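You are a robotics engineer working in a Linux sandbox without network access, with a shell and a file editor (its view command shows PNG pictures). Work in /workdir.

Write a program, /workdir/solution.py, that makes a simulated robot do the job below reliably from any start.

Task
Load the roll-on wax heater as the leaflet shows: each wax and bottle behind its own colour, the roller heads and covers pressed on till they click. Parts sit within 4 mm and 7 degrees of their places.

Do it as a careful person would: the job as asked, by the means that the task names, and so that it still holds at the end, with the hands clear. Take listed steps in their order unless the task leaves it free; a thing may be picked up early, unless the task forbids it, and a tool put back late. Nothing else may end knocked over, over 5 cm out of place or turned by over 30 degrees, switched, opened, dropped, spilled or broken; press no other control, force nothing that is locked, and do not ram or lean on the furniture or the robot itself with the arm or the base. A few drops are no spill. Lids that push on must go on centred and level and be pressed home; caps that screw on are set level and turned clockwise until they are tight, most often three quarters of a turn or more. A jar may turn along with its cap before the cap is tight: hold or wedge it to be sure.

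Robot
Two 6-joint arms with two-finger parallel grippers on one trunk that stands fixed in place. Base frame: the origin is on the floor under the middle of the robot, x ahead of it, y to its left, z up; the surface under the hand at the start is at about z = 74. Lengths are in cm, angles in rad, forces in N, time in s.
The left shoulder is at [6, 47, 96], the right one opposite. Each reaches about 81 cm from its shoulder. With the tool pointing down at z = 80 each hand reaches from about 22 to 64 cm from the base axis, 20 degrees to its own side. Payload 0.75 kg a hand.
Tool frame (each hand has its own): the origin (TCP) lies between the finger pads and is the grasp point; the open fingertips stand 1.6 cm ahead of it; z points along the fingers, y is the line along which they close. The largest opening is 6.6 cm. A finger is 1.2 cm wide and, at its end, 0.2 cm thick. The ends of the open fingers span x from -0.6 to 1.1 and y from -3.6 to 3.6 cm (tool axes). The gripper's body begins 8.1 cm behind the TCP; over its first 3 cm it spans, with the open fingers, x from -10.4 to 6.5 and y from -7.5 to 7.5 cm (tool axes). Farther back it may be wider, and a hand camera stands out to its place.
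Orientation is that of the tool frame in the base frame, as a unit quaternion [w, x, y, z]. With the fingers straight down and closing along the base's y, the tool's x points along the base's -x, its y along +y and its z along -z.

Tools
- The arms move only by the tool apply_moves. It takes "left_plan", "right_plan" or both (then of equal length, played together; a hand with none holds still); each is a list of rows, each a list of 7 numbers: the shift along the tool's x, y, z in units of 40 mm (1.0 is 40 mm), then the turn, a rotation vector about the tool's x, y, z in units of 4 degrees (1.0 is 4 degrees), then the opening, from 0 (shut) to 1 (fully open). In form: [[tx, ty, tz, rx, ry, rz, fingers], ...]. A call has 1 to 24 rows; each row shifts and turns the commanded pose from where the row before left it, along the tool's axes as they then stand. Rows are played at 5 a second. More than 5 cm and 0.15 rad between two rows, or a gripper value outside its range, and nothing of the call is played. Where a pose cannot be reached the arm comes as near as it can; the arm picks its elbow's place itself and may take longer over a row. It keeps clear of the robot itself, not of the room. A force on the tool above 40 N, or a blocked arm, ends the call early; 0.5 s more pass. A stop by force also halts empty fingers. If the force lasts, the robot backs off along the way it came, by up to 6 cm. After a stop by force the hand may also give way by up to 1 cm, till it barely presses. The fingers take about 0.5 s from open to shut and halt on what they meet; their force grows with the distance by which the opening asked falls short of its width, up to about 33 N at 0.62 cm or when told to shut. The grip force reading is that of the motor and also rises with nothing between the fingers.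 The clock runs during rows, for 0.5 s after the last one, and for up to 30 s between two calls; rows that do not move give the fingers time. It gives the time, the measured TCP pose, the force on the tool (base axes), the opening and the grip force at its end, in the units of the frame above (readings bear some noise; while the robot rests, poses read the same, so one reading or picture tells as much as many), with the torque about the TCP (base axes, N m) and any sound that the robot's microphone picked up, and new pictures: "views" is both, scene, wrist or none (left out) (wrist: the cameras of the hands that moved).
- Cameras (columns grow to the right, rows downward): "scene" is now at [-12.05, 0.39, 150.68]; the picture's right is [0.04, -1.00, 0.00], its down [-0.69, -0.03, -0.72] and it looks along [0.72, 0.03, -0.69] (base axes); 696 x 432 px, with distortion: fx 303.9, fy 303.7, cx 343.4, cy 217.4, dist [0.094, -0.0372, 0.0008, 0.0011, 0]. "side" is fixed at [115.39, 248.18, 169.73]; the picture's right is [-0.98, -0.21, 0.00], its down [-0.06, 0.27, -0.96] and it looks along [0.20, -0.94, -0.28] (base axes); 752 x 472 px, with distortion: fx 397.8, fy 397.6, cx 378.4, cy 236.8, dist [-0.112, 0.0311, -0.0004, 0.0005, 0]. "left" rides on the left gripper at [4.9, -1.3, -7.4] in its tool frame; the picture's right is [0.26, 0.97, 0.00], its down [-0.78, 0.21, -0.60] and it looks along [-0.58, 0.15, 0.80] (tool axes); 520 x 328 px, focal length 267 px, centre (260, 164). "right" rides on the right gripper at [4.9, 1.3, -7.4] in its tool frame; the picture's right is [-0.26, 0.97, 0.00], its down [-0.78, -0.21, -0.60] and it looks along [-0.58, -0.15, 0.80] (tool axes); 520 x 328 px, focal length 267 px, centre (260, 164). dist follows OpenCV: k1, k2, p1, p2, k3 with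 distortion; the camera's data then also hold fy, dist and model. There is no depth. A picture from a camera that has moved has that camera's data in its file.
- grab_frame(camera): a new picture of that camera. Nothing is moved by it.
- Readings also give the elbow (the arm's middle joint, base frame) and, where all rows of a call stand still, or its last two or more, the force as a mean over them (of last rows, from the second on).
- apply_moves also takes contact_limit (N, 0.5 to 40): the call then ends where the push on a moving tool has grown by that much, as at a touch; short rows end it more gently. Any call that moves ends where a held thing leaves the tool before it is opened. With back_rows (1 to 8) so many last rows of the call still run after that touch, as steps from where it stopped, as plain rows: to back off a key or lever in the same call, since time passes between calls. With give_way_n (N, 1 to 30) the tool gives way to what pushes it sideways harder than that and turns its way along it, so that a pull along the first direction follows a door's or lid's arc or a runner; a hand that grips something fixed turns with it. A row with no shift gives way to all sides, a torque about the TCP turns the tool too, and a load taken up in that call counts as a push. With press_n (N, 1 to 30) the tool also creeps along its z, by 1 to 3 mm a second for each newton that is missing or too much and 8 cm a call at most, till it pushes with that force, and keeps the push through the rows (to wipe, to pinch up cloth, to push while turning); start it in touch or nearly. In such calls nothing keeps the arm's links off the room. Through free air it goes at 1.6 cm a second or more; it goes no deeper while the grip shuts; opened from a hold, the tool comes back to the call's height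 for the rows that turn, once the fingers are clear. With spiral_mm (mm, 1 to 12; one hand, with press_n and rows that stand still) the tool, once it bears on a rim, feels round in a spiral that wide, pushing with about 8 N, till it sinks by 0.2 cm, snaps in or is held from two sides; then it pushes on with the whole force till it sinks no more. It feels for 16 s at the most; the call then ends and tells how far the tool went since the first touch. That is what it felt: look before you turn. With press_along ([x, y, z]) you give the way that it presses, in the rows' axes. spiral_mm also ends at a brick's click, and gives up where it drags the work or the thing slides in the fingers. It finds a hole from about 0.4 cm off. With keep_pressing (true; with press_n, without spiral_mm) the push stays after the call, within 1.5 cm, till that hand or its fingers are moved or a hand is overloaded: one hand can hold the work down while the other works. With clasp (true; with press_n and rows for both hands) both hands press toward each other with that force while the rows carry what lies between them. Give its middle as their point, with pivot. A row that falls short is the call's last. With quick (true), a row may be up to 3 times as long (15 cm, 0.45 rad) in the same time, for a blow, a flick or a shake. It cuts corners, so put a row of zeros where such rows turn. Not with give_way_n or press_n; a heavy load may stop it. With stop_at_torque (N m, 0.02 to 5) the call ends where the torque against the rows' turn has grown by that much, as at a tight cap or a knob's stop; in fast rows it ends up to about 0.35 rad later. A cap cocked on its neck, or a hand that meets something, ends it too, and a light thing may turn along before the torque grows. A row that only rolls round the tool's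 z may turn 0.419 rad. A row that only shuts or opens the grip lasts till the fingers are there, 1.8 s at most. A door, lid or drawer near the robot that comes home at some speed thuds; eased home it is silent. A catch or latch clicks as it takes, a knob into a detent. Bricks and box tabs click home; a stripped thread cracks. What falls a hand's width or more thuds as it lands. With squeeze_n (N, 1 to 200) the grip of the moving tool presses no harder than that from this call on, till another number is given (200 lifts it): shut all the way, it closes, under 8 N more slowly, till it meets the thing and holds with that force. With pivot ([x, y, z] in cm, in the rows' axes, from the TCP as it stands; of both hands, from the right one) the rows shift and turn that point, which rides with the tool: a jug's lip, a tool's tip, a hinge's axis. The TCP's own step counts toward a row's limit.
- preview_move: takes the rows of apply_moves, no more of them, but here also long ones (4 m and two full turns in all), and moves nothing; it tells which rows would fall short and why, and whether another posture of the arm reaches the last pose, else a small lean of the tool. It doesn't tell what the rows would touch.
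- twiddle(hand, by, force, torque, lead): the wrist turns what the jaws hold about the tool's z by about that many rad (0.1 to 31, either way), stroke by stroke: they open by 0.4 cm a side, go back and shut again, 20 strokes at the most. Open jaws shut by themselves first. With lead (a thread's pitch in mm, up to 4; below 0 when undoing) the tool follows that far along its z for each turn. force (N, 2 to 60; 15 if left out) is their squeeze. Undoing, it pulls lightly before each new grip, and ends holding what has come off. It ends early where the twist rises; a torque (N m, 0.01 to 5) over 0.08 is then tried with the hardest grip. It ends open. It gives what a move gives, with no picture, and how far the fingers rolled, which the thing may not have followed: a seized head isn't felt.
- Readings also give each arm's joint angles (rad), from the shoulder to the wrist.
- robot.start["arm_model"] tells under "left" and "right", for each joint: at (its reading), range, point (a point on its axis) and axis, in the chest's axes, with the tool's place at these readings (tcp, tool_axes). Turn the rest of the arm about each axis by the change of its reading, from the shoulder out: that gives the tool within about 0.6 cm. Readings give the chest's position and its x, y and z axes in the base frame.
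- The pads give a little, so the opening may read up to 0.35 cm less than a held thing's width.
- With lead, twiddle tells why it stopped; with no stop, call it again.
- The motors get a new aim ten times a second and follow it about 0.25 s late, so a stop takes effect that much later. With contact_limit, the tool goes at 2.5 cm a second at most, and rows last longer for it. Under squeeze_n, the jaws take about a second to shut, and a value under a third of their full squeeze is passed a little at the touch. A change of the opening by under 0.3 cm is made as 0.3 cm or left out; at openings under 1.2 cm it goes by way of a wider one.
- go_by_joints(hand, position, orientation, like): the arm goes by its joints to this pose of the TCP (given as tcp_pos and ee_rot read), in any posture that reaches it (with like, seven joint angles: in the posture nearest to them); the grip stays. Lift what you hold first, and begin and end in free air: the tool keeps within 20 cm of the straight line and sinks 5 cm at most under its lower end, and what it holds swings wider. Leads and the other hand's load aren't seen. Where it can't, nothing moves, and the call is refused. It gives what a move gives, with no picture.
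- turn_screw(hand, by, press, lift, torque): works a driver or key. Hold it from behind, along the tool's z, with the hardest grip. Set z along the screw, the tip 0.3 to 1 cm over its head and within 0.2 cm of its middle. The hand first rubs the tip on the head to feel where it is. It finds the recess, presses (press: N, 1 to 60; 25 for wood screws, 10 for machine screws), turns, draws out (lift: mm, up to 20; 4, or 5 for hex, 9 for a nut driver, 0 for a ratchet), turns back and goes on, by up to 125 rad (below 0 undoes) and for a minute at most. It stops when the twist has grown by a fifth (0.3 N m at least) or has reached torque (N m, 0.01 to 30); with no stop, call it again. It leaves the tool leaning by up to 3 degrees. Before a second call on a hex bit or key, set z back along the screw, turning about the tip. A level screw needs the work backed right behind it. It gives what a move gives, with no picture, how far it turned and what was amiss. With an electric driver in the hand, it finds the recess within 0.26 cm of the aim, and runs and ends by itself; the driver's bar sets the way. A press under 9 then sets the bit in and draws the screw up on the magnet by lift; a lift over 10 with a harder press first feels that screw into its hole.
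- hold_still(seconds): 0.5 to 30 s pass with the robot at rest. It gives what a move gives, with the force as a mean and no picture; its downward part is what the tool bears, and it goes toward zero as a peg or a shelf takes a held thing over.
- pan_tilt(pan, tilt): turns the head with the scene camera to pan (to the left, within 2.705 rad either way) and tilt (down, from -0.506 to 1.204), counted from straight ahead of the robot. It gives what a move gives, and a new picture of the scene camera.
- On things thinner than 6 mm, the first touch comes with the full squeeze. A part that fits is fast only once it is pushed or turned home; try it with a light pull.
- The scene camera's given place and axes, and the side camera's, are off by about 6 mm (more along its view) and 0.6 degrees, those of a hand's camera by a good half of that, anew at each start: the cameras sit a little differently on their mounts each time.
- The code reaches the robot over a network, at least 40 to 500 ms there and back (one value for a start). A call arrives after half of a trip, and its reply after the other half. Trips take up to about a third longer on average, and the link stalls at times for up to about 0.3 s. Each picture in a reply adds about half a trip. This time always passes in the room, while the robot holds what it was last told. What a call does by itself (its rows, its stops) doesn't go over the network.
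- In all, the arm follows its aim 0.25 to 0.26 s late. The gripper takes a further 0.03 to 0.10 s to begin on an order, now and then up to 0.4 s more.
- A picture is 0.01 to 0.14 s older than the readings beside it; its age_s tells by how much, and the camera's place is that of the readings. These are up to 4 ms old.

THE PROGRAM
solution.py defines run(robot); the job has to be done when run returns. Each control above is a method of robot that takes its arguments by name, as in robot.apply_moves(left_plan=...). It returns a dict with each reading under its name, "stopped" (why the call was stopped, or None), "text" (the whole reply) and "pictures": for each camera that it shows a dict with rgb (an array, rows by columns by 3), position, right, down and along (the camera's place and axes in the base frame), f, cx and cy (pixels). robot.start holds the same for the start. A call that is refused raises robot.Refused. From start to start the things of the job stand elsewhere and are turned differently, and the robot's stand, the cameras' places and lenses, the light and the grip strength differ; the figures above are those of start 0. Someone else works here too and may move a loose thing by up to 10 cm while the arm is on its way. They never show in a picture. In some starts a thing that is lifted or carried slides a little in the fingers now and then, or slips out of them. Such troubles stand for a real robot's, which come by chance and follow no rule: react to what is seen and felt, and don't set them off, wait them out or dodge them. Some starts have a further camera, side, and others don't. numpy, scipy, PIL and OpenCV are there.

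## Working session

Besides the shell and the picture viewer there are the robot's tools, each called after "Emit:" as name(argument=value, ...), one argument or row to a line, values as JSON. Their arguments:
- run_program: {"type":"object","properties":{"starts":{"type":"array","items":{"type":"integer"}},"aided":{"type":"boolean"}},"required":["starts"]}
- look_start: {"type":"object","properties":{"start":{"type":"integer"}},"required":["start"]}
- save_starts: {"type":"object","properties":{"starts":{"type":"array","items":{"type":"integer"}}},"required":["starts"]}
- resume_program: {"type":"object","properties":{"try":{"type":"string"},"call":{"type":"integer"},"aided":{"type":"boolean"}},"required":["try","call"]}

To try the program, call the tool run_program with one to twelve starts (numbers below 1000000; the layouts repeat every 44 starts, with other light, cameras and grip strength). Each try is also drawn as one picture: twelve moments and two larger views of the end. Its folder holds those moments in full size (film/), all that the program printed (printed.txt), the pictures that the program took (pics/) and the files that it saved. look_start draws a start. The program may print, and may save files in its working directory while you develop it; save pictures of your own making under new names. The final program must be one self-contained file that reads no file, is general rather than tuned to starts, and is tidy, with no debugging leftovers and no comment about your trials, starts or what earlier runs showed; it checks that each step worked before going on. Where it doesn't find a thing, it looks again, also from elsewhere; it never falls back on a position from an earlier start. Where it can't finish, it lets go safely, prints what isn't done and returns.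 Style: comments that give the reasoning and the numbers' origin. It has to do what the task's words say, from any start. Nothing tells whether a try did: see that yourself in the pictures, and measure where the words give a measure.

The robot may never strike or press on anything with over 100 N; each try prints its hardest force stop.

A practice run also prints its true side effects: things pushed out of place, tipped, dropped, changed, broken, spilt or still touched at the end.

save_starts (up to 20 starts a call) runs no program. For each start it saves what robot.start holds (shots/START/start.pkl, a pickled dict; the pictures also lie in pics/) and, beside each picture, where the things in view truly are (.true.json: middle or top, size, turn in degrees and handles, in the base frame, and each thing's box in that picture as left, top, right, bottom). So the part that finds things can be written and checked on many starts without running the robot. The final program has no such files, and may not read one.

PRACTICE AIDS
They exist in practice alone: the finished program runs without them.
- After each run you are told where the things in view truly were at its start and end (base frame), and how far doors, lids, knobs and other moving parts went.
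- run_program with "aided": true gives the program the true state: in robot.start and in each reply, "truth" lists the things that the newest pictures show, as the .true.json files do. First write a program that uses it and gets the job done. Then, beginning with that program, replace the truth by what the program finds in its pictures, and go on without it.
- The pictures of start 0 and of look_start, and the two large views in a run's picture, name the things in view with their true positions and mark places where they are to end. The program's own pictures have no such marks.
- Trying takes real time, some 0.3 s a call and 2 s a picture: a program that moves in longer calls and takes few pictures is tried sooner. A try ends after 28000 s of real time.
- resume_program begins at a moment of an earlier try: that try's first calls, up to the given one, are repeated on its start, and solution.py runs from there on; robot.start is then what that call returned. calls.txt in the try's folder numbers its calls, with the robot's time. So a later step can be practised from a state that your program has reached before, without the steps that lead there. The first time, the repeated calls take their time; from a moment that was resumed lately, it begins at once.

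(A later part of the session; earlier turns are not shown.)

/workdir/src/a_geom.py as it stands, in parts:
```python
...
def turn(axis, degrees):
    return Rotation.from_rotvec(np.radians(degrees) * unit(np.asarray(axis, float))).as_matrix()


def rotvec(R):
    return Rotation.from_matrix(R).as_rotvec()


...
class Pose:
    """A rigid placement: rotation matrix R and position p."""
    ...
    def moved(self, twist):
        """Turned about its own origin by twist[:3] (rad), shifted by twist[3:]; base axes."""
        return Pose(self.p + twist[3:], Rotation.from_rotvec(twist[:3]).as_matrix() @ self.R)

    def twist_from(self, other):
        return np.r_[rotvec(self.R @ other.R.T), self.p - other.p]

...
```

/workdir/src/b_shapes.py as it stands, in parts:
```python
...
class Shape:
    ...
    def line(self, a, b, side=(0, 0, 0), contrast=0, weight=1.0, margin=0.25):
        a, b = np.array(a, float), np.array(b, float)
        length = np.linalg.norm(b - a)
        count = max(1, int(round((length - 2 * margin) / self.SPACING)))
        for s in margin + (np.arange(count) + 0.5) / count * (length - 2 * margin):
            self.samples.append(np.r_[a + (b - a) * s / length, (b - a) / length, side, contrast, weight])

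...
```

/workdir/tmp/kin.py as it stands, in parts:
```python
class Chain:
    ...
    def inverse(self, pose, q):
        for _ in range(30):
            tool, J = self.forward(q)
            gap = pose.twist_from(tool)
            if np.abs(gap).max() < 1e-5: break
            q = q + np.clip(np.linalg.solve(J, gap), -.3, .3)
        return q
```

View /workdir/start0/pics/000_scene.png

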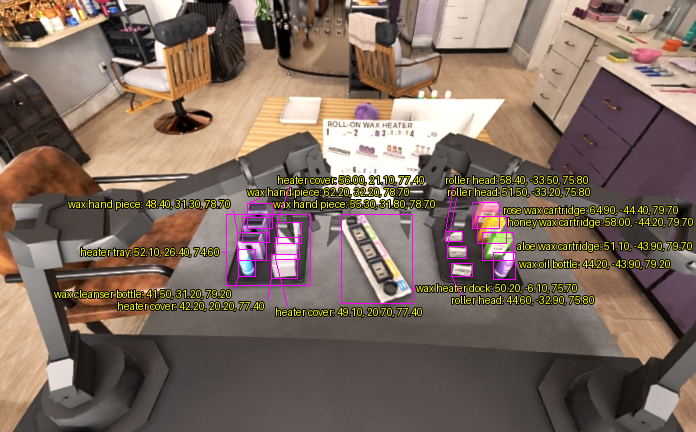

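View /workdir/runs/004_start0/film.png

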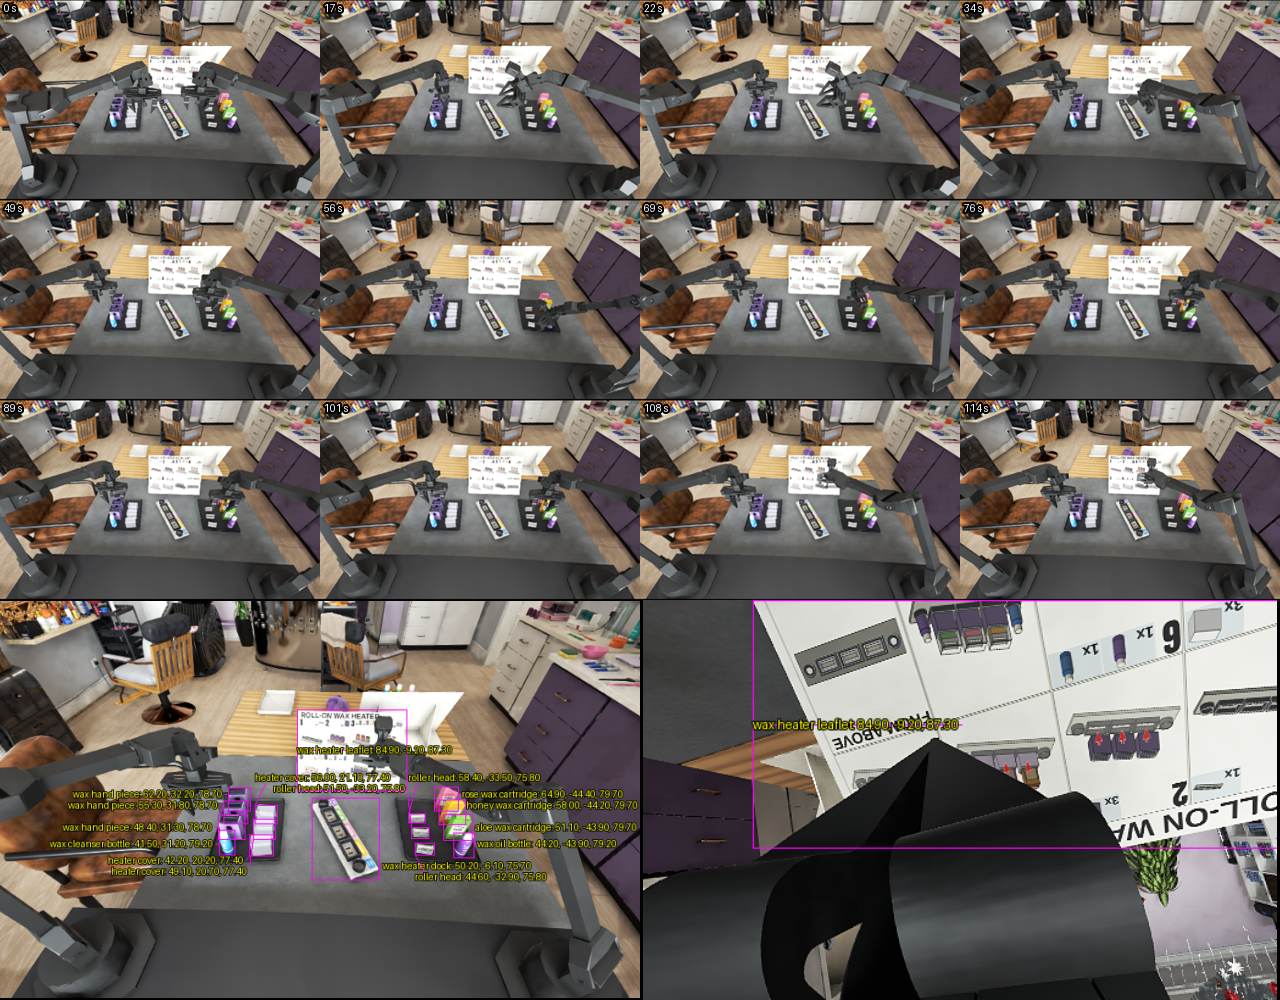

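```bash
cd /workdir; cat tmp/plat.py; cat tmp/cal.py; python3 -c "
import pickle,numpy as np
np.set_printoptions(precision=3,suppress=True,linewidth=200)
s=pickle.load(open('shots/0/start.pkl','rb'))
print(s.keys()); print(s['arm_model']); print(s['text'])
print({k:(v if k!='rgb' else v.shape) for k,v in s['pictures']['scene'].items()})
"; cat shots/0/pics/*scene*.true.json | head -c 5000
```

```text
exec(open('/workdir/tmp/dev.py').read()); exec(open('/workdir/tmp/models.py').read())
for s,pl,tb in ((0,[(200,338),(350,345),(600,354)],[(140,330),(200,205),(615,350),(530,205)]),(1,[(150,365),(350,365),(600,370)],[(120,362),(205,180),(660,370),(520,180)])):
    r=pickle.load(open(f'shots/{s}/start.pkl','rb')); v=View(r['pictures']['scene'],Pose(),None)
    for z in (74,79,83.3): print(s,z,v.ground(pl,z)[:,:2].ravel())
    print('table',v.ground(tb,74)[:,:2].ravel())
r=pickle.load(open(f'shots/0/start.pkl','rb')); v=View(r['pictures']['side'],Pose(),None)
im=cv2.resize(v.rgb[:,:,::-1],None,fx=5,fy=5,interpolation=cv2.INTER_CUBIC); im=(255*(im/255)**.6).astype('u1')
for z in (74,79,83.3):
  for x in (10,15,20):
    for y in (-60,60):
        p=v.project(np.array([x,y,z]))[0]; cv2.circle(im,tuple(((p+.5)*5).astype(int)),3,(0,255,255) if y>0 else (0,0,255),-1)
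cv2.imwrite('tmp/a.png',im[950:1750,2500:3600])
# finger outline
D['finger']=dict(ax=1.08,ay=3.36,az=1.55,bx=.31,by=3.28,bz=1.3,ix=-1.0,ox=2.27,oy=5.1)
def finger(ax,ay,az,bx,by,bz,ix,ox,oy):
    s=Shape()
    for k in (-1,1):
        A=np.array([ax,k*ay,az]);B=np.array([bx,k*by,bz])
        s.SPACING=.25
        s.line(A,B,side=(0,k,0),contrast=-1,margin=.1); s.line(B,(ix,k*by,-3.5),side=(0,k,0),contrast=-1,margin=.1); s.line(A,(ox,k*oy,-3.95),side=(-1,0,0),contrast=-1,margin=.1)
    return s.finish()
kind_of=lambda n:'finger'
b=Body(make('finger'),Pose(),np.full(6,1e-5)); b.name='finger'
V=[]
for s in range(40):
    r=pickle.load(open(f'shots/{s}/start.pkl','rb'))
    for h in ('left','right'):
        v=View(r['pictures'][h],tool(r,h),None); v.frame=v.prior=v.mount; v.mount=Pose(); v.spread=sigmas(.4,.4,.35,.35); v.near=[b]
        lock(v,[b],reach=1.2,rolls=(0,),tries=1); bb=Body(b.shape,b.pose); fit([v],[bb],(2,1.3,.8)); v.sup=bb.support; V.append(v)
print(np.array([v.sup for v in V]))
V=[v for v in V if v.sup>.6]
calibrate(V,[b],sd=.4)
T=np.array([v.frame.twist_from(v.prior) for v in V]); print(len(V),T.mean(0),T.std(0))
mont([draw(v,[b],1,text='%.2f'%v.sup) for v in V[:6]]+[cv2.resize(cv2.imread('tmp/b.png'),None,fx=.47,fy=.41)],3)
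exec(open('/workdir/tmp/dev.py').read()); exec(open('/workdir/tmp/models.py').read())
L=pickle.load(open('runs/004_start0/log.pkl','rb'))
B=truth_bodies(json.load(open('shots/0/pics/000_scene.true.json'))['things'])
V={}
for i in [*range(10,17),*range(18,22),*range(23,27),*range(28,32),*range(33,37)]:
    r=L[i]; h=list(r['pictures'])[0]
    v=View(r['pictures'][h],tool(r,h),sigmas(3,3,.8,.8),mask(h)); v.hand=h; v.i=i; v.q=r[h+'_joint angles']
    near=[b for b in B if np.linalg.norm(b.pose.p-v.camera.p)<36 and len(Trace(v,b,[b]))>5]
    a=lock(v,near); v.near=near; V[i]=v
calibrate(list(V.values()),B)
for i,v in V.items():
    tw=v.frame.twist_from(v.read); print(i,v.hand,np.degrees(tw[:3]),tw[3:],'tool axes',np.degrees(tw[:3])@v.read.R,tw[3:]@v.read.R)
pickle.dump(({i:v.frame.twist_from(v.read) for i,v in V.items()},D),open('tmp/tw.pkl','wb'))
mont([draw(V[i],V[i].near,2.6,(170,60,200,220),text=str(i)) for i in (11,12,20,24,29,35)],3)
dict_keys(['stopped', 'text', 'time', 'left_tcp_pos', 'left_ee_rot', 'left_force', 'left_ft_torque', 'left_opening', 'left_gripper_force', 'left_joint angles', 'left_elbow', 'right_tcp_pos', 'right_ee_rot', 'right_force', 'right_ft_torque', 'right_opening', 'right_gripper_force', 'right_joint angles', 'right_elbow', 'chest position', 'chest axes', 'head pan, tilt', 'pictures', 'arm_model'])
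{'left': {'at': [1.06343, 0.32673, 0.00017, 1.1322, 0.00244, 1.6996, 1.05784], 'range': [[-3.05433, 3.05433], [-1.81514, 1.22173], [0.0, 0.0], [0.03491, 3.10669], [-3.05433, 3.05433], [-1.8326, 2.19911], [-3.05433, 3.05433]], 'point': [[6.0, 47.0, -4.8], [6.0, 47.0, 0.0], [6.0, 47.0, 0.0], [13.42, 33.65, 26.5], [23.08, 16.28, 28.73], [27.91, 7.6, 29.85], [27.8, 7.74, 19.38]], 'axis': [[0.0, 0.0, -1.0], [0.874, 0.4859, 0.0], [0.0, 0.0, 0.0], [0.874, 0.4859, 0.0], [-0.4829, 0.8685, -0.1117], [0.8741, 0.4857, -0.0025], [0.0104, -0.0135, 0.9999]], 'slides': [False, False, False, False, False, False, False], 'tcp': [27.71, 7.87, 9.88], 'tool_axes': [[-0.9999, 0.005, 0.0097], [0.0052, 0.9999, 0.0135], [-0.0096, 0.0135, -0.9999]]}, 'right': {'at': [0.88837, 0.1782, 0.0, 1.39661, -0.00087, 1.58197, 0.88401], 'range': [[-3.05433, 3.05433], [-1.81514, 1.22173], [0.0, 0.0], [0.03491, 3.10669], [-3.05433, 3.05433], [-1.8326, 2.19911], [-3.05433, 3.05433]], 'point': [[6.0, -47.0, -4.81], [6.0, -47.0, 0.0], [6.0, -47.0, 0.0], [13.05, -38.32, 28.47], [25.67, -22.8, 28.39], [31.97, -15.04, 28.35], [31.88, -15.17, 17.87]], 'axis': [[0.0, 0.0, 1.0], [-0.776, 0.6307, 0.0], [0.0, 0.0, 0.0], [-0.776, 0.6307, 0.0], [0.6307, 0.776, -0.0041], [-0.776, 0.6307, -0.0008], [-0.009, -0.0124, -0.9999]], 'slides': [False, False, False, False, False, False, False], 'tcp': [31.8, -15.29, 8.37], 'tool_axes': [[-1.0, -0.0034, 0.0082], [-0.0035, 0.9999, -0.0124], [-0.0082, -0.0124, -0.9999]]}}
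time: 0.0
left_tcp_pos: [27.71, 7.85, 105.86]
left_ee_rot: [-0.005, 0.003, 1.0, 0.007]
left_force: [-0.4, 0.1, -0.6]
left_ft_torque: [0.01, 0.06, -0.01]
left_opening: 6.59
left_gripper_force: 0.1
left_joint angles: [1.063, 0.326, 0.0, 1.133, 0.002, 1.7, 1.058]
left_elbow: [13.4, 33.7, 122.5]
right_tcp_pos: [31.81, -15.3, 104.38]
right_ee_rot: [-0.004, -0.002, 1.0, -0.006]
right_force: [0.2, -1.0, 0.0]
right_ft_torque: [0.0, -0.04, -0.01]
right_opening: 6.59
right_gripper_force: 0.0
right_joint angles: [0.888, 0.178, 0.0, 1.396, 0.0, 1.581, 0.885]
right_elbow: [12.98, -38.3, 124.5]
chest position: [0.0, -0.0, 95.99]
chest axes: [[1.0, -0.0002, 0.0], [0.0002, 1.0, 0.0], [0.0, 0.0, 1.0]]
head pan, tilt: [0.044, 0.764]
{'position': array([-12.05,   0.39, 150.68]), 'right': array([ 0.044, -0.999,  0.   ]), 'down': array([-0.691, -0.031, -0.722]), 'along': array([ 0.722,  0.032, -0.692]), 'f': 303.9, 'cx': 343.4, 'cy': 217.4, 'fy': 303.7, 'dist': array([ 0.094, -0.037,  0.001,  0.001,  0.   ]), 'model': 'radial', 'age_s': 0.015, 'rgb': (432, 696, 3)}
{"time_s": 0.0, "things": [{"name": "wax heater dock", "centre": [50.2, -6.1, 75.7], "size": [34.5, 9.8, 3.4], "yaw": 23.0, "tilt": 0, "foot_top_z": [74.0, 77.4], "box": [341, 214, 412, 303]}, {"name": "wax hand piece", "centre": [48.4, 31.3, 78.7], "size": [6.4, 3.8, 8.5], "yaw": -90.0, "tilt": 0, "foot_top_z": [74.4, 82.9], "box": [237, 232, 266, 260]}, {"name": "honey wax cartridge", "centre": [58.0, -44.2, 79.7], "size": [5.0, 2.4, 10.6], "yaw": -87.0, "tilt": 0, "foot_top_z": [74.4, 85.0], "box": [477, 216, 506, 243]}, {"name": "wax hand piece", "centre": [55.3, 31.8, 78.7], "size": [6.4, 3.8, 8.5], "yaw": -87.0, "tilt": 0, "foot_top_z": [74.4, 82.9], "box": [242, 217, 269, 242]}, {"name": "rose wax cartridge", "centre": [64.9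, -44.4, 79.7], "size": [5.0, 2.4, 10.6], "yaw": -91.0, "tilt": 0, "foot_top_z": [74.4, 85.0], "box": [472, 202, 499, 228]}, {"name": "wax hand piece", "centre": [62.2, 32.2, 78.7], "size": [6.4, 3.8, 8.5], "yaw": -84.0, "tilt": 0, "foot_top_z": [74.4, 82.9], "box": [247, 203, 272, 228]}, {"name": "aloe wax cartridge", "centre": [51.1, -43.9, 79.7], "size": [5.0, 2.4, 10.6], "yaw": -95.0, "tilt": 0, "foot_top_z": [74.4, 85.0], "box": [482, 232, 513, 260]}, {"name": "wax cleanser bottle", "centre": [41.5, 31.2, 79.2], "size": [3.2, 3.2, 9.5], "yaw": -96.0, "tilt": 0, "foot_top_z": [74.4, 83.9], "box": [238, 249, 255, 276]}, {"name": "wax oil bottle", "centre": [44.2, -43.9, 79.2], "size": [3.2, 3.2, 9.5], "yaw": -82.0, "tilt": 0, "foot_top_z": [74.4, 83.9], "box": [493, 252, 515, 279]}, {"name": "roller head", "centre": [44.6, -32.9, 75.8], "size": [5.0, 2.4, 2.8], "yaw": -97.0, "tilt": 0, "foot_top_z": [74.4, 77.2], "box": [451, 263, 472, 276]}, {"name": "heater cover", "centre": [42.2, 20.2, 77.4], "size": [6.4, 3.8, 5.9], "yaw": -82.0, "tilt": 0, "foot_top_z": [74.4, 80.3], "box": [271, 254, 297, 278]}, {"name": "roller head", "centre": [51.5, -33.2, 75.8], "size": [5.0, 2.4, 2.8], "yaw": -91.0, "tilt": 0, "foot_top_z": [74.4, 77.2], "box": [447, 246, 466, 258]}, {"name": "heater cover", "centre": [49.1, 20.7, 77.4], "size": [6.4, 3.8, 5.9], "yaw": -87.0, "tilt": 0, "foot_top_z": [74.4, 80.3], "box": [275, 237, 299, 259]}, {"name": "roller head", "centre": [58.4, -33.5, 75.8], "size": [5.0, 2.4, 2.8], "yaw": -85.0, "tilt": 0, "foot_top_z": [74.4, 77.2], "box": [445, 231, 462, 241]}, {"name": "heater cover", "centre": [56.0, 21.1, 77.4], "size": [6.4, 3.8, 5.9], "yaw": -92.0, "tilt": 0, "foot_top_z": [74.4, 80.3], "box": [277, 222, 301, 243]}, {"name": "heater tray", "centre":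 [52.1, 26.4, 74.6], "size": [23.0, 29.0, 1.2], "yaw": -86.0, "tilt": 0, "foot_top_z": [74.0, 75.2], "box": [226, 214, 310, 285]}]}
```

```bash
cd /workdir; cat > src/d_arm.py <<'EOF'


# -------------------------------------------------------------------- arms
DOWN = np.diag([-1.0, 1.0, -1.0])
WIDEST = 6.6


class Trouble(Exception):
    """A step did not go as it should."""


class Arm:
    """One arm. Poses given to it are true ones; it allows for the errors of its readings.

    Joints, in rad: waist, upper arm from the vertical, bend of the elbow, forearm roll, wrist
    pitch, tool roll. The last three meet in one point, so the joints follow in closed form."""
    # The ranges of robot.start["arm_model"] with a margin. Below 25 degrees of bend the elbow is
    # too near its full stretch, and below 20 degrees of pitch the two rolls fall in line.
    LOWEST = np.radians([-120, -60, 25, -165, 20, -168])
    HIGHEST = np.radians([120, 78, 150, 165, 122, 168])
    # Friction holds each joint this far short of its command (rad, going down and going up),
    # and the motors give way by this stiffness (N cm per rad). Both are read off the readings.
    LAG = np.array([[-2.5, -18, -12, -3.5, -5, -4.5], [2.5, 9, 7, 3.5, 7, 4.5]]) / 1000
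    STIFFNESS = np.array([200, 270, 230, 100, 120, 100]) * 100.0
    # The longest step of a row (cm, rad): within the limits of apply_moves, and gentle to a load.
    STRIDE, SWING = 3.0, 0.12

    def __init__(self, robot, name):
        self.robot, self.name = robot, name
        self.side = 1 if name == "left" else -1
        model = robot.start["arm_model"][name]
        points = np.array(model["point"] + [model["tcp"]]) + robot.start["chest position"]
        self.shoulder = points[1]
        self.upper, self.fore, self.hand = np.linalg.norm(np.diff(points[[1, 3, 5, 7]], axis=0), axis=1)
        self.note(robot.start)
        self.command = self.read
        self.fingers = 1.0
        self.lag = self.LAG.copy()
        self.errors = [(self.joints(self.read), np.zeros(3), np.eye(3))]

    def note(self, reply):
        w, x, y, z = reply[self.name + "_ee_rot"]
        self.read = Pose(reply[self.name + "_tcp_pos"], Rotation.from_quat([x, y, z, w]).as_matrix())
        self.width = reply[self.name + "_opening"]
        self.force = np.array(reply[self.name + "_force"], float)

    def wrist(self, pose):
        return pose.p - self.hand * pose.R[:, 2]

    def joints(self, pose):
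        way = self.wrist(pose) - self.shoulder
        span = np.linalg.norm(way)
        waist, slope = np.arctan2(way[1], way[0]), np.arccos(way[2] / span)
        upper, fore = (slope + s * np.arccos(min((a * a + span * span - b * b) / (2 * a * span), 1))
                       for s, a, b in ((-1, self.upper, self.fore), (1, self.fore, self.upper)))
        wrist = Rotation.from_euler("ZY", [waist, fore]).inv() * Rotation.from_matrix(pose.R)
        return np.r_[waist, upper, fore - upper, wrist.as_euler("ZYZ")]

    def forward(self, q):
        """The tool's pose at these joints, and how its twist follows from their changes."""
        upper, fore = Rotation.from_euler("ZY", [[q[0], q[1]], [q[0], q[1] + q[2]]]).as_matrix()
        R = fore @ Rotation.from_euler("ZYZ", q[3:]).as_matrix()
        elbow = self.shoulder + self.upper * upper[:, 2]
        wrist = elbow + self.fore * fore[:, 2]
        tool = Pose(wrist + self.hand * R[:, 2], R)
        axes = np.array([EZ, upper[:, 1], upper[:, 1], fore[:, 2], fore @ (-np.sin(q[3]), np.cos(q[3]), 0), R[:, 2]])
        levers = tool.p - np.array([self.shoulder, self.shoulder, elbow, wrist, wrist, wrist])
        return tool, np.c_[axes, np.cross(axes, levers)].T

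    def reaches(self, pose, spare=0.0):
        q, spare = self.joints(pose), np.radians(spare)
        return bool(np.all((q > self.LOWEST + spare) & (q < self.HIGHEST - spare)))

    def error(self, pose):
        """The readings' error (shift, turn in tool axes) as seen in the likest posture; newer wins."""
        q = self.joints(pose)
        ages = np.arange(len(self.errors))[::-1]
        gaps = [np.linalg.norm(q - known[0]) for known in self.errors] + 0.15 * ages / (ages + 1.0)
        return self.errors[np.argmin(gaps)][1:]

    @property
    def pose(self):
        shift, twist = self.error(self.read)
        return Pose(self.read.p + shift, self.read.R @ twist)

    def learn(self, view):
        """Keeps the error of the readings that a fitted picture of this hand shows."""
        self.errors.append((self.joints(view.read), view.frame.p - view.read.p, view.read.R.T @ view.frame.R))

    def as_read(self, pose):
        shift, twist = self.error(pose)
        return Pose(pose.p - shift, pose.R @ twist.T)

    def between(self, a, b, stride):
        """Poses from a to b. The wrist goes straight, which keeps it within reach; the tool turns
        as it would by even steps of the joints, which keeps those within their ranges."""
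        qa, qb, wa, wb = self.joints(a), self.joints(b), self.wrist(a), self.wrist(b)
        turning = np.linalg.norm(b.twist_from(a)[:3]) > 0.5 or np.abs(qb - qa).max() > 2.5
        for count in range(1, 200):
            poses = [a]
            for s in np.arange(1, count + 1) / count:
                R = self.forward(qa + s * (qb - qa))[0].R if turning else a.moved(s * b.twist_from(a)).R
                poses.append(Pose(wa + s * (wb - wa) + self.hand * R[:, 2], R))
            steps = np.array([n.twist_from(m) for m, n in zip(poses, poses[1:])])
            if np.all(np.linalg.norm(steps.reshape(-1, 2, 3), axis=2) <= (self.SWING, stride)):
                return poses[1:]

    def play(self, commands, still=0, **options):
        """Commands these poses row by row and rests for `still` rows. Gives the last reply."""
        rows = []
        for pose in list(commands) + [commands[-1] if commands else self.command] * still:
            step = self.command.inverse() * pose
            rows.append([*map(float, np.r_[step.p, np.degrees(rotvec(step.R))] / 4), float(self.fingers)])
            self.command = pose
        views = options.pop("views", "none")
        for first in range(0, len(rows), 24):
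            reply = self.robot.apply_moves(**{self.name + "_plan": rows[first:first + 24]}, **options,
                                           views=views if first + 24 >= len(rows) else "none")
            self.note(reply)
            if reply["stopped"] or "out of reach" in reply["text"]:
                # A call that ends early leaves the command where the tool is.
                self.command = self.read
                raise Trouble(f"the {self.name} arm stopped: {reply['stopped'] or 'out of reach'}")
        return reply

    def lead(self, start, aim):
        """The command that brings the joints from `start` to `aim` against their friction.

        A joint with less than 0.6 mrad to go (0.3 mm at arm's length) keeps its present command."""
        q, way = self.joints(aim), self.joints(aim) - self.joints(start)
        way[np.abs(way) < 0.0006] = 0
        held = np.clip(self.joints(self.command) - self.joints(self.read), *self.lag)
        return self.forward(q + np.select([way < 0, way > 0], self.lag, held))[0], np.sign(way)

    def go(self, *poses, stride=STRIDE, free=True, **options):
        """Moves through these true poses. In `free` air it also learns the joints' present lag."""
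        aims = [self.as_read(pose) for pose in poses]
        if not all(self.reaches(aim, -4) for aim in aims):
            raise Trouble(f"a pose is beyond the {self.name} arm's reach")
        before, start, commands = self.read, self.read, [self.command]
        for aim in aims:
            command, way = self.lead(([start] + self.between(start, aim, stride))[-2], aim)
            commands += self.between(commands[-1], command, stride)
            start = aim
        reply = self.play(commands[1:], still=1, **options)
        if free:
            lag = self.joints(self.command) - self.joints(self.read)
            surprise = np.select([way < 0, way > 0], lag - self.lag)
            # After a long move the arm's weight pulls otherwise, which shifts both ends of the play.
            far = np.linalg.norm(self.read.p - before.p) > 4
            self.lag += surprise * (far | np.array([way < 0, way > 0]))
            self.lag.sort(axis=0)
        return reply

    def settle(self, pose, within=0.06, **options):
        """Goes to a pose in free air, and again till the readings are `within` cm of it."""
        for _ in range(4):
            self.go(pose, **options)
            gap = self.pose.twist_from(pose)
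            # A turn counts by what it does to a point 8 cm away, such as the foot of a held part.
            if np.linalg.norm(gap * (8, 8, 8, 1, 1, 0.5)) < within:
                break

    def grip(self, width, **options):
        """Sets the opening (cm) and waits for the fingers."""
        self.fingers = np.clip(width / WIDEST, 0, 1)
        return self.play([], still=3, **options)
EOF
cat > tmp/t1.py <<'EOF'
exec(open('/workdir/tmp/dev.py').read()); exec(open('/workdir/src/d_arm.py').read())
class R: pass
for s in range(0,40):
    r=R(); r.start=pickle.load(open(f'shots/{s}/start.pkl','rb'))
    for h in ('left','right'):
        a=Arm(r,h); q=a.joints(a.read); qr=np.array(r.start[h+'_joint angles'])[[0,1,3,4,5,6]]*[-a.side,1,1,-a.side,1,-a.side]+[0,.1974,-.1974,0,0,0]
        P,J=a.forward(q)
        J2=np.array([a.forward(q+1e-6*e)[0].twist_from(P)/1e-6 for e in np.eye(6)]).T
        if s<12 or not a.reaches(a.read): print(s,h,a.shoulder,a.upper,a.fore,a.hand,a.read.p,np.degrees(q).round(),(q-qr)*1000,np.abs(P.twist_from(a.read)).max()<1e-6,np.abs(J-J2).max()<1e-3,a.reaches(a.read),r.start[h+'_opening'])
t=time.time(); p=a.between(a.read,Pose((22,-62,98),turn(EZ,-90)@DOWN),3); print(len(p),time.time()-t)
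EOF
python3 tmp/t1.py
```

```text
0 left [ 6.   47.   95.99] 30.586416919933594 29.996418119502202 19.97282654007691 [ 27.71   7.85 105.86] [-61.  30.  54.  -0.  97. -61.] [-0.64  0.45 -0.74  0.09 -0.02  0.13] True True True 6.59
0 right [  6.   -47.    95.99] 30.587347057239207 29.998986649552016 19.982287156379275 [ 31.81 -15.3  104.38] [51. 21. 69. -0. 91. 51.] [ 0.14 -1.69  2.03 -1.39  0.62 -0.87] True True True 6.59
1 left [ 6.   47.01 96.  ] 30.589596270627695 30.000549994958426 19.982134520616164 [34.04  9.19 99.11] [-53.  35.  59.  -0.  87. -53.] [-0.62 -0.05  1.68 -0.46 -2.24 -0.6 ] True True True 6.6
1 right [  6.   -46.99  96.  ] 30.58574994993583 29.996399783974077 19.97180262269783 [ 40.47 -25.04 101.16] [32. 22. 75.  0. 84. 32.] [ 0.55 -2.13  2.94  1.04 -1.94  1.23] True True True 6.6
2 left [ 6.01 47.   96.02] 30.584677536308927 29.997523231093595 19.97259622582903 [ 26.66  11.25 107.59] [-60.  23.  61.  -0.  97. -60.] [ 1.27 -1.05  2.12 -0.63 -1.08  1.96] True True True 6.6
2 right [  6.01 -47.    96.02] 30.583657400644544 30.000026666654815 19.97246604703585 [ 31.98 -14.99 106.09] [51. 22. 64. -0. 94. 51.] [ 1.21 -3.71  3.93 -2.17 -2.98 -0.06] True True True 6.6
3 left [ 5.99 47.   95.98] 30.587690334512022 30.00427136259103 19.972548660599127 [ 37.64  17.9  100.5 ] [-43.  26.  70.  -0.  85. -42.] [ 0.19 -0.01  0.31 -0.54  0.03  0.52] True True True 6.6
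3 right [  5.99 -47.    95.98] 30.58926772578906 29.99567635510158 19.972253252950704 [ 32.62 -13.44 104.59] [52. 25. 63. -0. 93. 51.] [-0.41 -1.08 -0.17 -1.21 -0.79  1.55] True True True 6.6
4 left [ 6.   46.98 96.01] 30.590621111706778 29.99458284424039 19.982374733749744 [ 32.16  14.64 100.34] [-51.  23.  74.   0.  84. -51.] [ 0.7  -2.79  2.74  1.35 -2.   -0.46] True True True 6.6
4 right [  6.   -47.02  96.01] 30.589275898589033 29.99970333186647 19.972648797793443 [ 33.78  -9.79 100.48] [53. 33. 59.  0. 89. 53.] [-0.11 -1.77  3.99 -1.01 -3.62  1.83] True True True 6.6
5 left [ 6.01 47.   96.01] 30.585730332951016 30.002689879409143 19.97891138175451 [ 32.86  71.4  105.61] [42. 13. 77. -0. 91. 42.] [-0.37 -1.76  3.34 -2.01 -0.26  0.63] True True True 6.6
5 right [  6.01 -47.    96.01] 30.583449772712033 30.0026232186454 19.971935309328437 [ 31.22 -16.51 107.76] [50. 19. 66.  0. 96. 50.] [ 0.62 -2.34  3.75 -0.43 -2.27 -0.12] True True True 6.6
6 left [ 6. 47. 96.] 30.580889457306508 29.997968264534187 19.97200290406548 [ 30.06  18.59 108.1 ] [-50.  14.  71.  -0.  95. -49.] [-0.51 -1.8  -0.23  0.86 -0.28  0.39] True True True 6.59
6 right [  6. -47.  96.] 30.590017979726657 29.99538964574389 19.972904145366556 [33.91 -9.39 99.73] [53. 34. 59.  0. 88. 53.] [ 0.02 -1.52  2.7  -1.17 -2.99  0.99] True True True 6.59
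7 left [ 6.01 47.   96.01] 30.58920397787428 29.995417983418733 19.97211556145217 [ 35.14  22.64 106.93] [-40.  16.  72.   0.  94. -40.] [-1.12 -1.82  2.36  1.26 -1.87 -2.05] True True True 6.61
7 right [  6.01 -47.    96.01] 30.585664942910757 30.002228250581652 19.973174509826922 [ 33.96  -9.31 100.46] [53. 34. 57. -0. 89. 53.] [ 0.85 -2.19  5.31 -0.34 -1.33  1.86] True True True 6.61
8 left [ 5.99 46.99 96.  ] 30.583139145614215 30.00192827136283 19.97259622582903 [ 37.15  18.96 100.63] [-42.  24.  73.  -0.  84. -42.] [-0.6  -2.48  0.61 -0.04 -2.25  0.62] True True True 6.6
8 right [  5.99 -47.01  96.  ] 30.58134889111335 29.999164988379256 19.98221208975623 [ 30.7  -17.41 108.55] [50. 17. 67.  0. 97. 50.] [ 0.56 -0.86  0.08 -0.76 -0.54  1.7 ] True True True 6.6
9 left [ 5.99 46.99 96.01] 30.583716255550108 29.994314461244155 19.98208197360826 [37.97 17.13 98.81] [-43.  28.  70.  -0.  83. -43.] [-0.08 -0.26  0.61 -0.32  0.48 -0.77] True True True 6.59
9 right [  5.99 -47.01  96.01] 30.585610996022297 29.998151609724218 19.972929179266618 [ 32.91 -12.69 100.13] [52. 27. 68. -0. 85. 52.] [ 0.02 -0.62  1.   -0.8  -0.61  1.09] True True True 6.59
10 left [ 6.   46.99 96.  ] 30.58600496959353 30.00168328610913 19.973254617112353 [43.47 24.28 99.15] [-31.  28.  69.   0.  84. -31.] [-0.48 -2.    1.85 -0.67 -2.1  -0.64] True True True 6.6
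10 right [  6.   -47.01  96.  ] 30.58687463602648 29.992415707975244 19.97340481740657 [ 33.35 -11.12 103.91] [53. 31. 57.  0. 94. 52.] [-0.04  0.16  1.62  0.79 -1.15 -0.82] True True True 6.6
11 left [ 5.99 47.01 96.  ] 30.584259023229574 29.99458284424039 19.968545264991132 [28.63 75.17 99.02] [51. 14. 89.  0. 79. 51.] [-1.48 -2.04  1.44  0.22 -0.38 -2.53] True True True 6.6
11 right [  5.99 -46.99  96.  ] 30.586537888424047 29.99729321122158 19.98246731512403 [ 33.59 -10.78 104.01] [53. 31. 55. -0. 94. 52.] [-0.07 -2.64  1.82 -0.94 -1.2   0.87] True True True 6.6
19 0.02076435089111328
```

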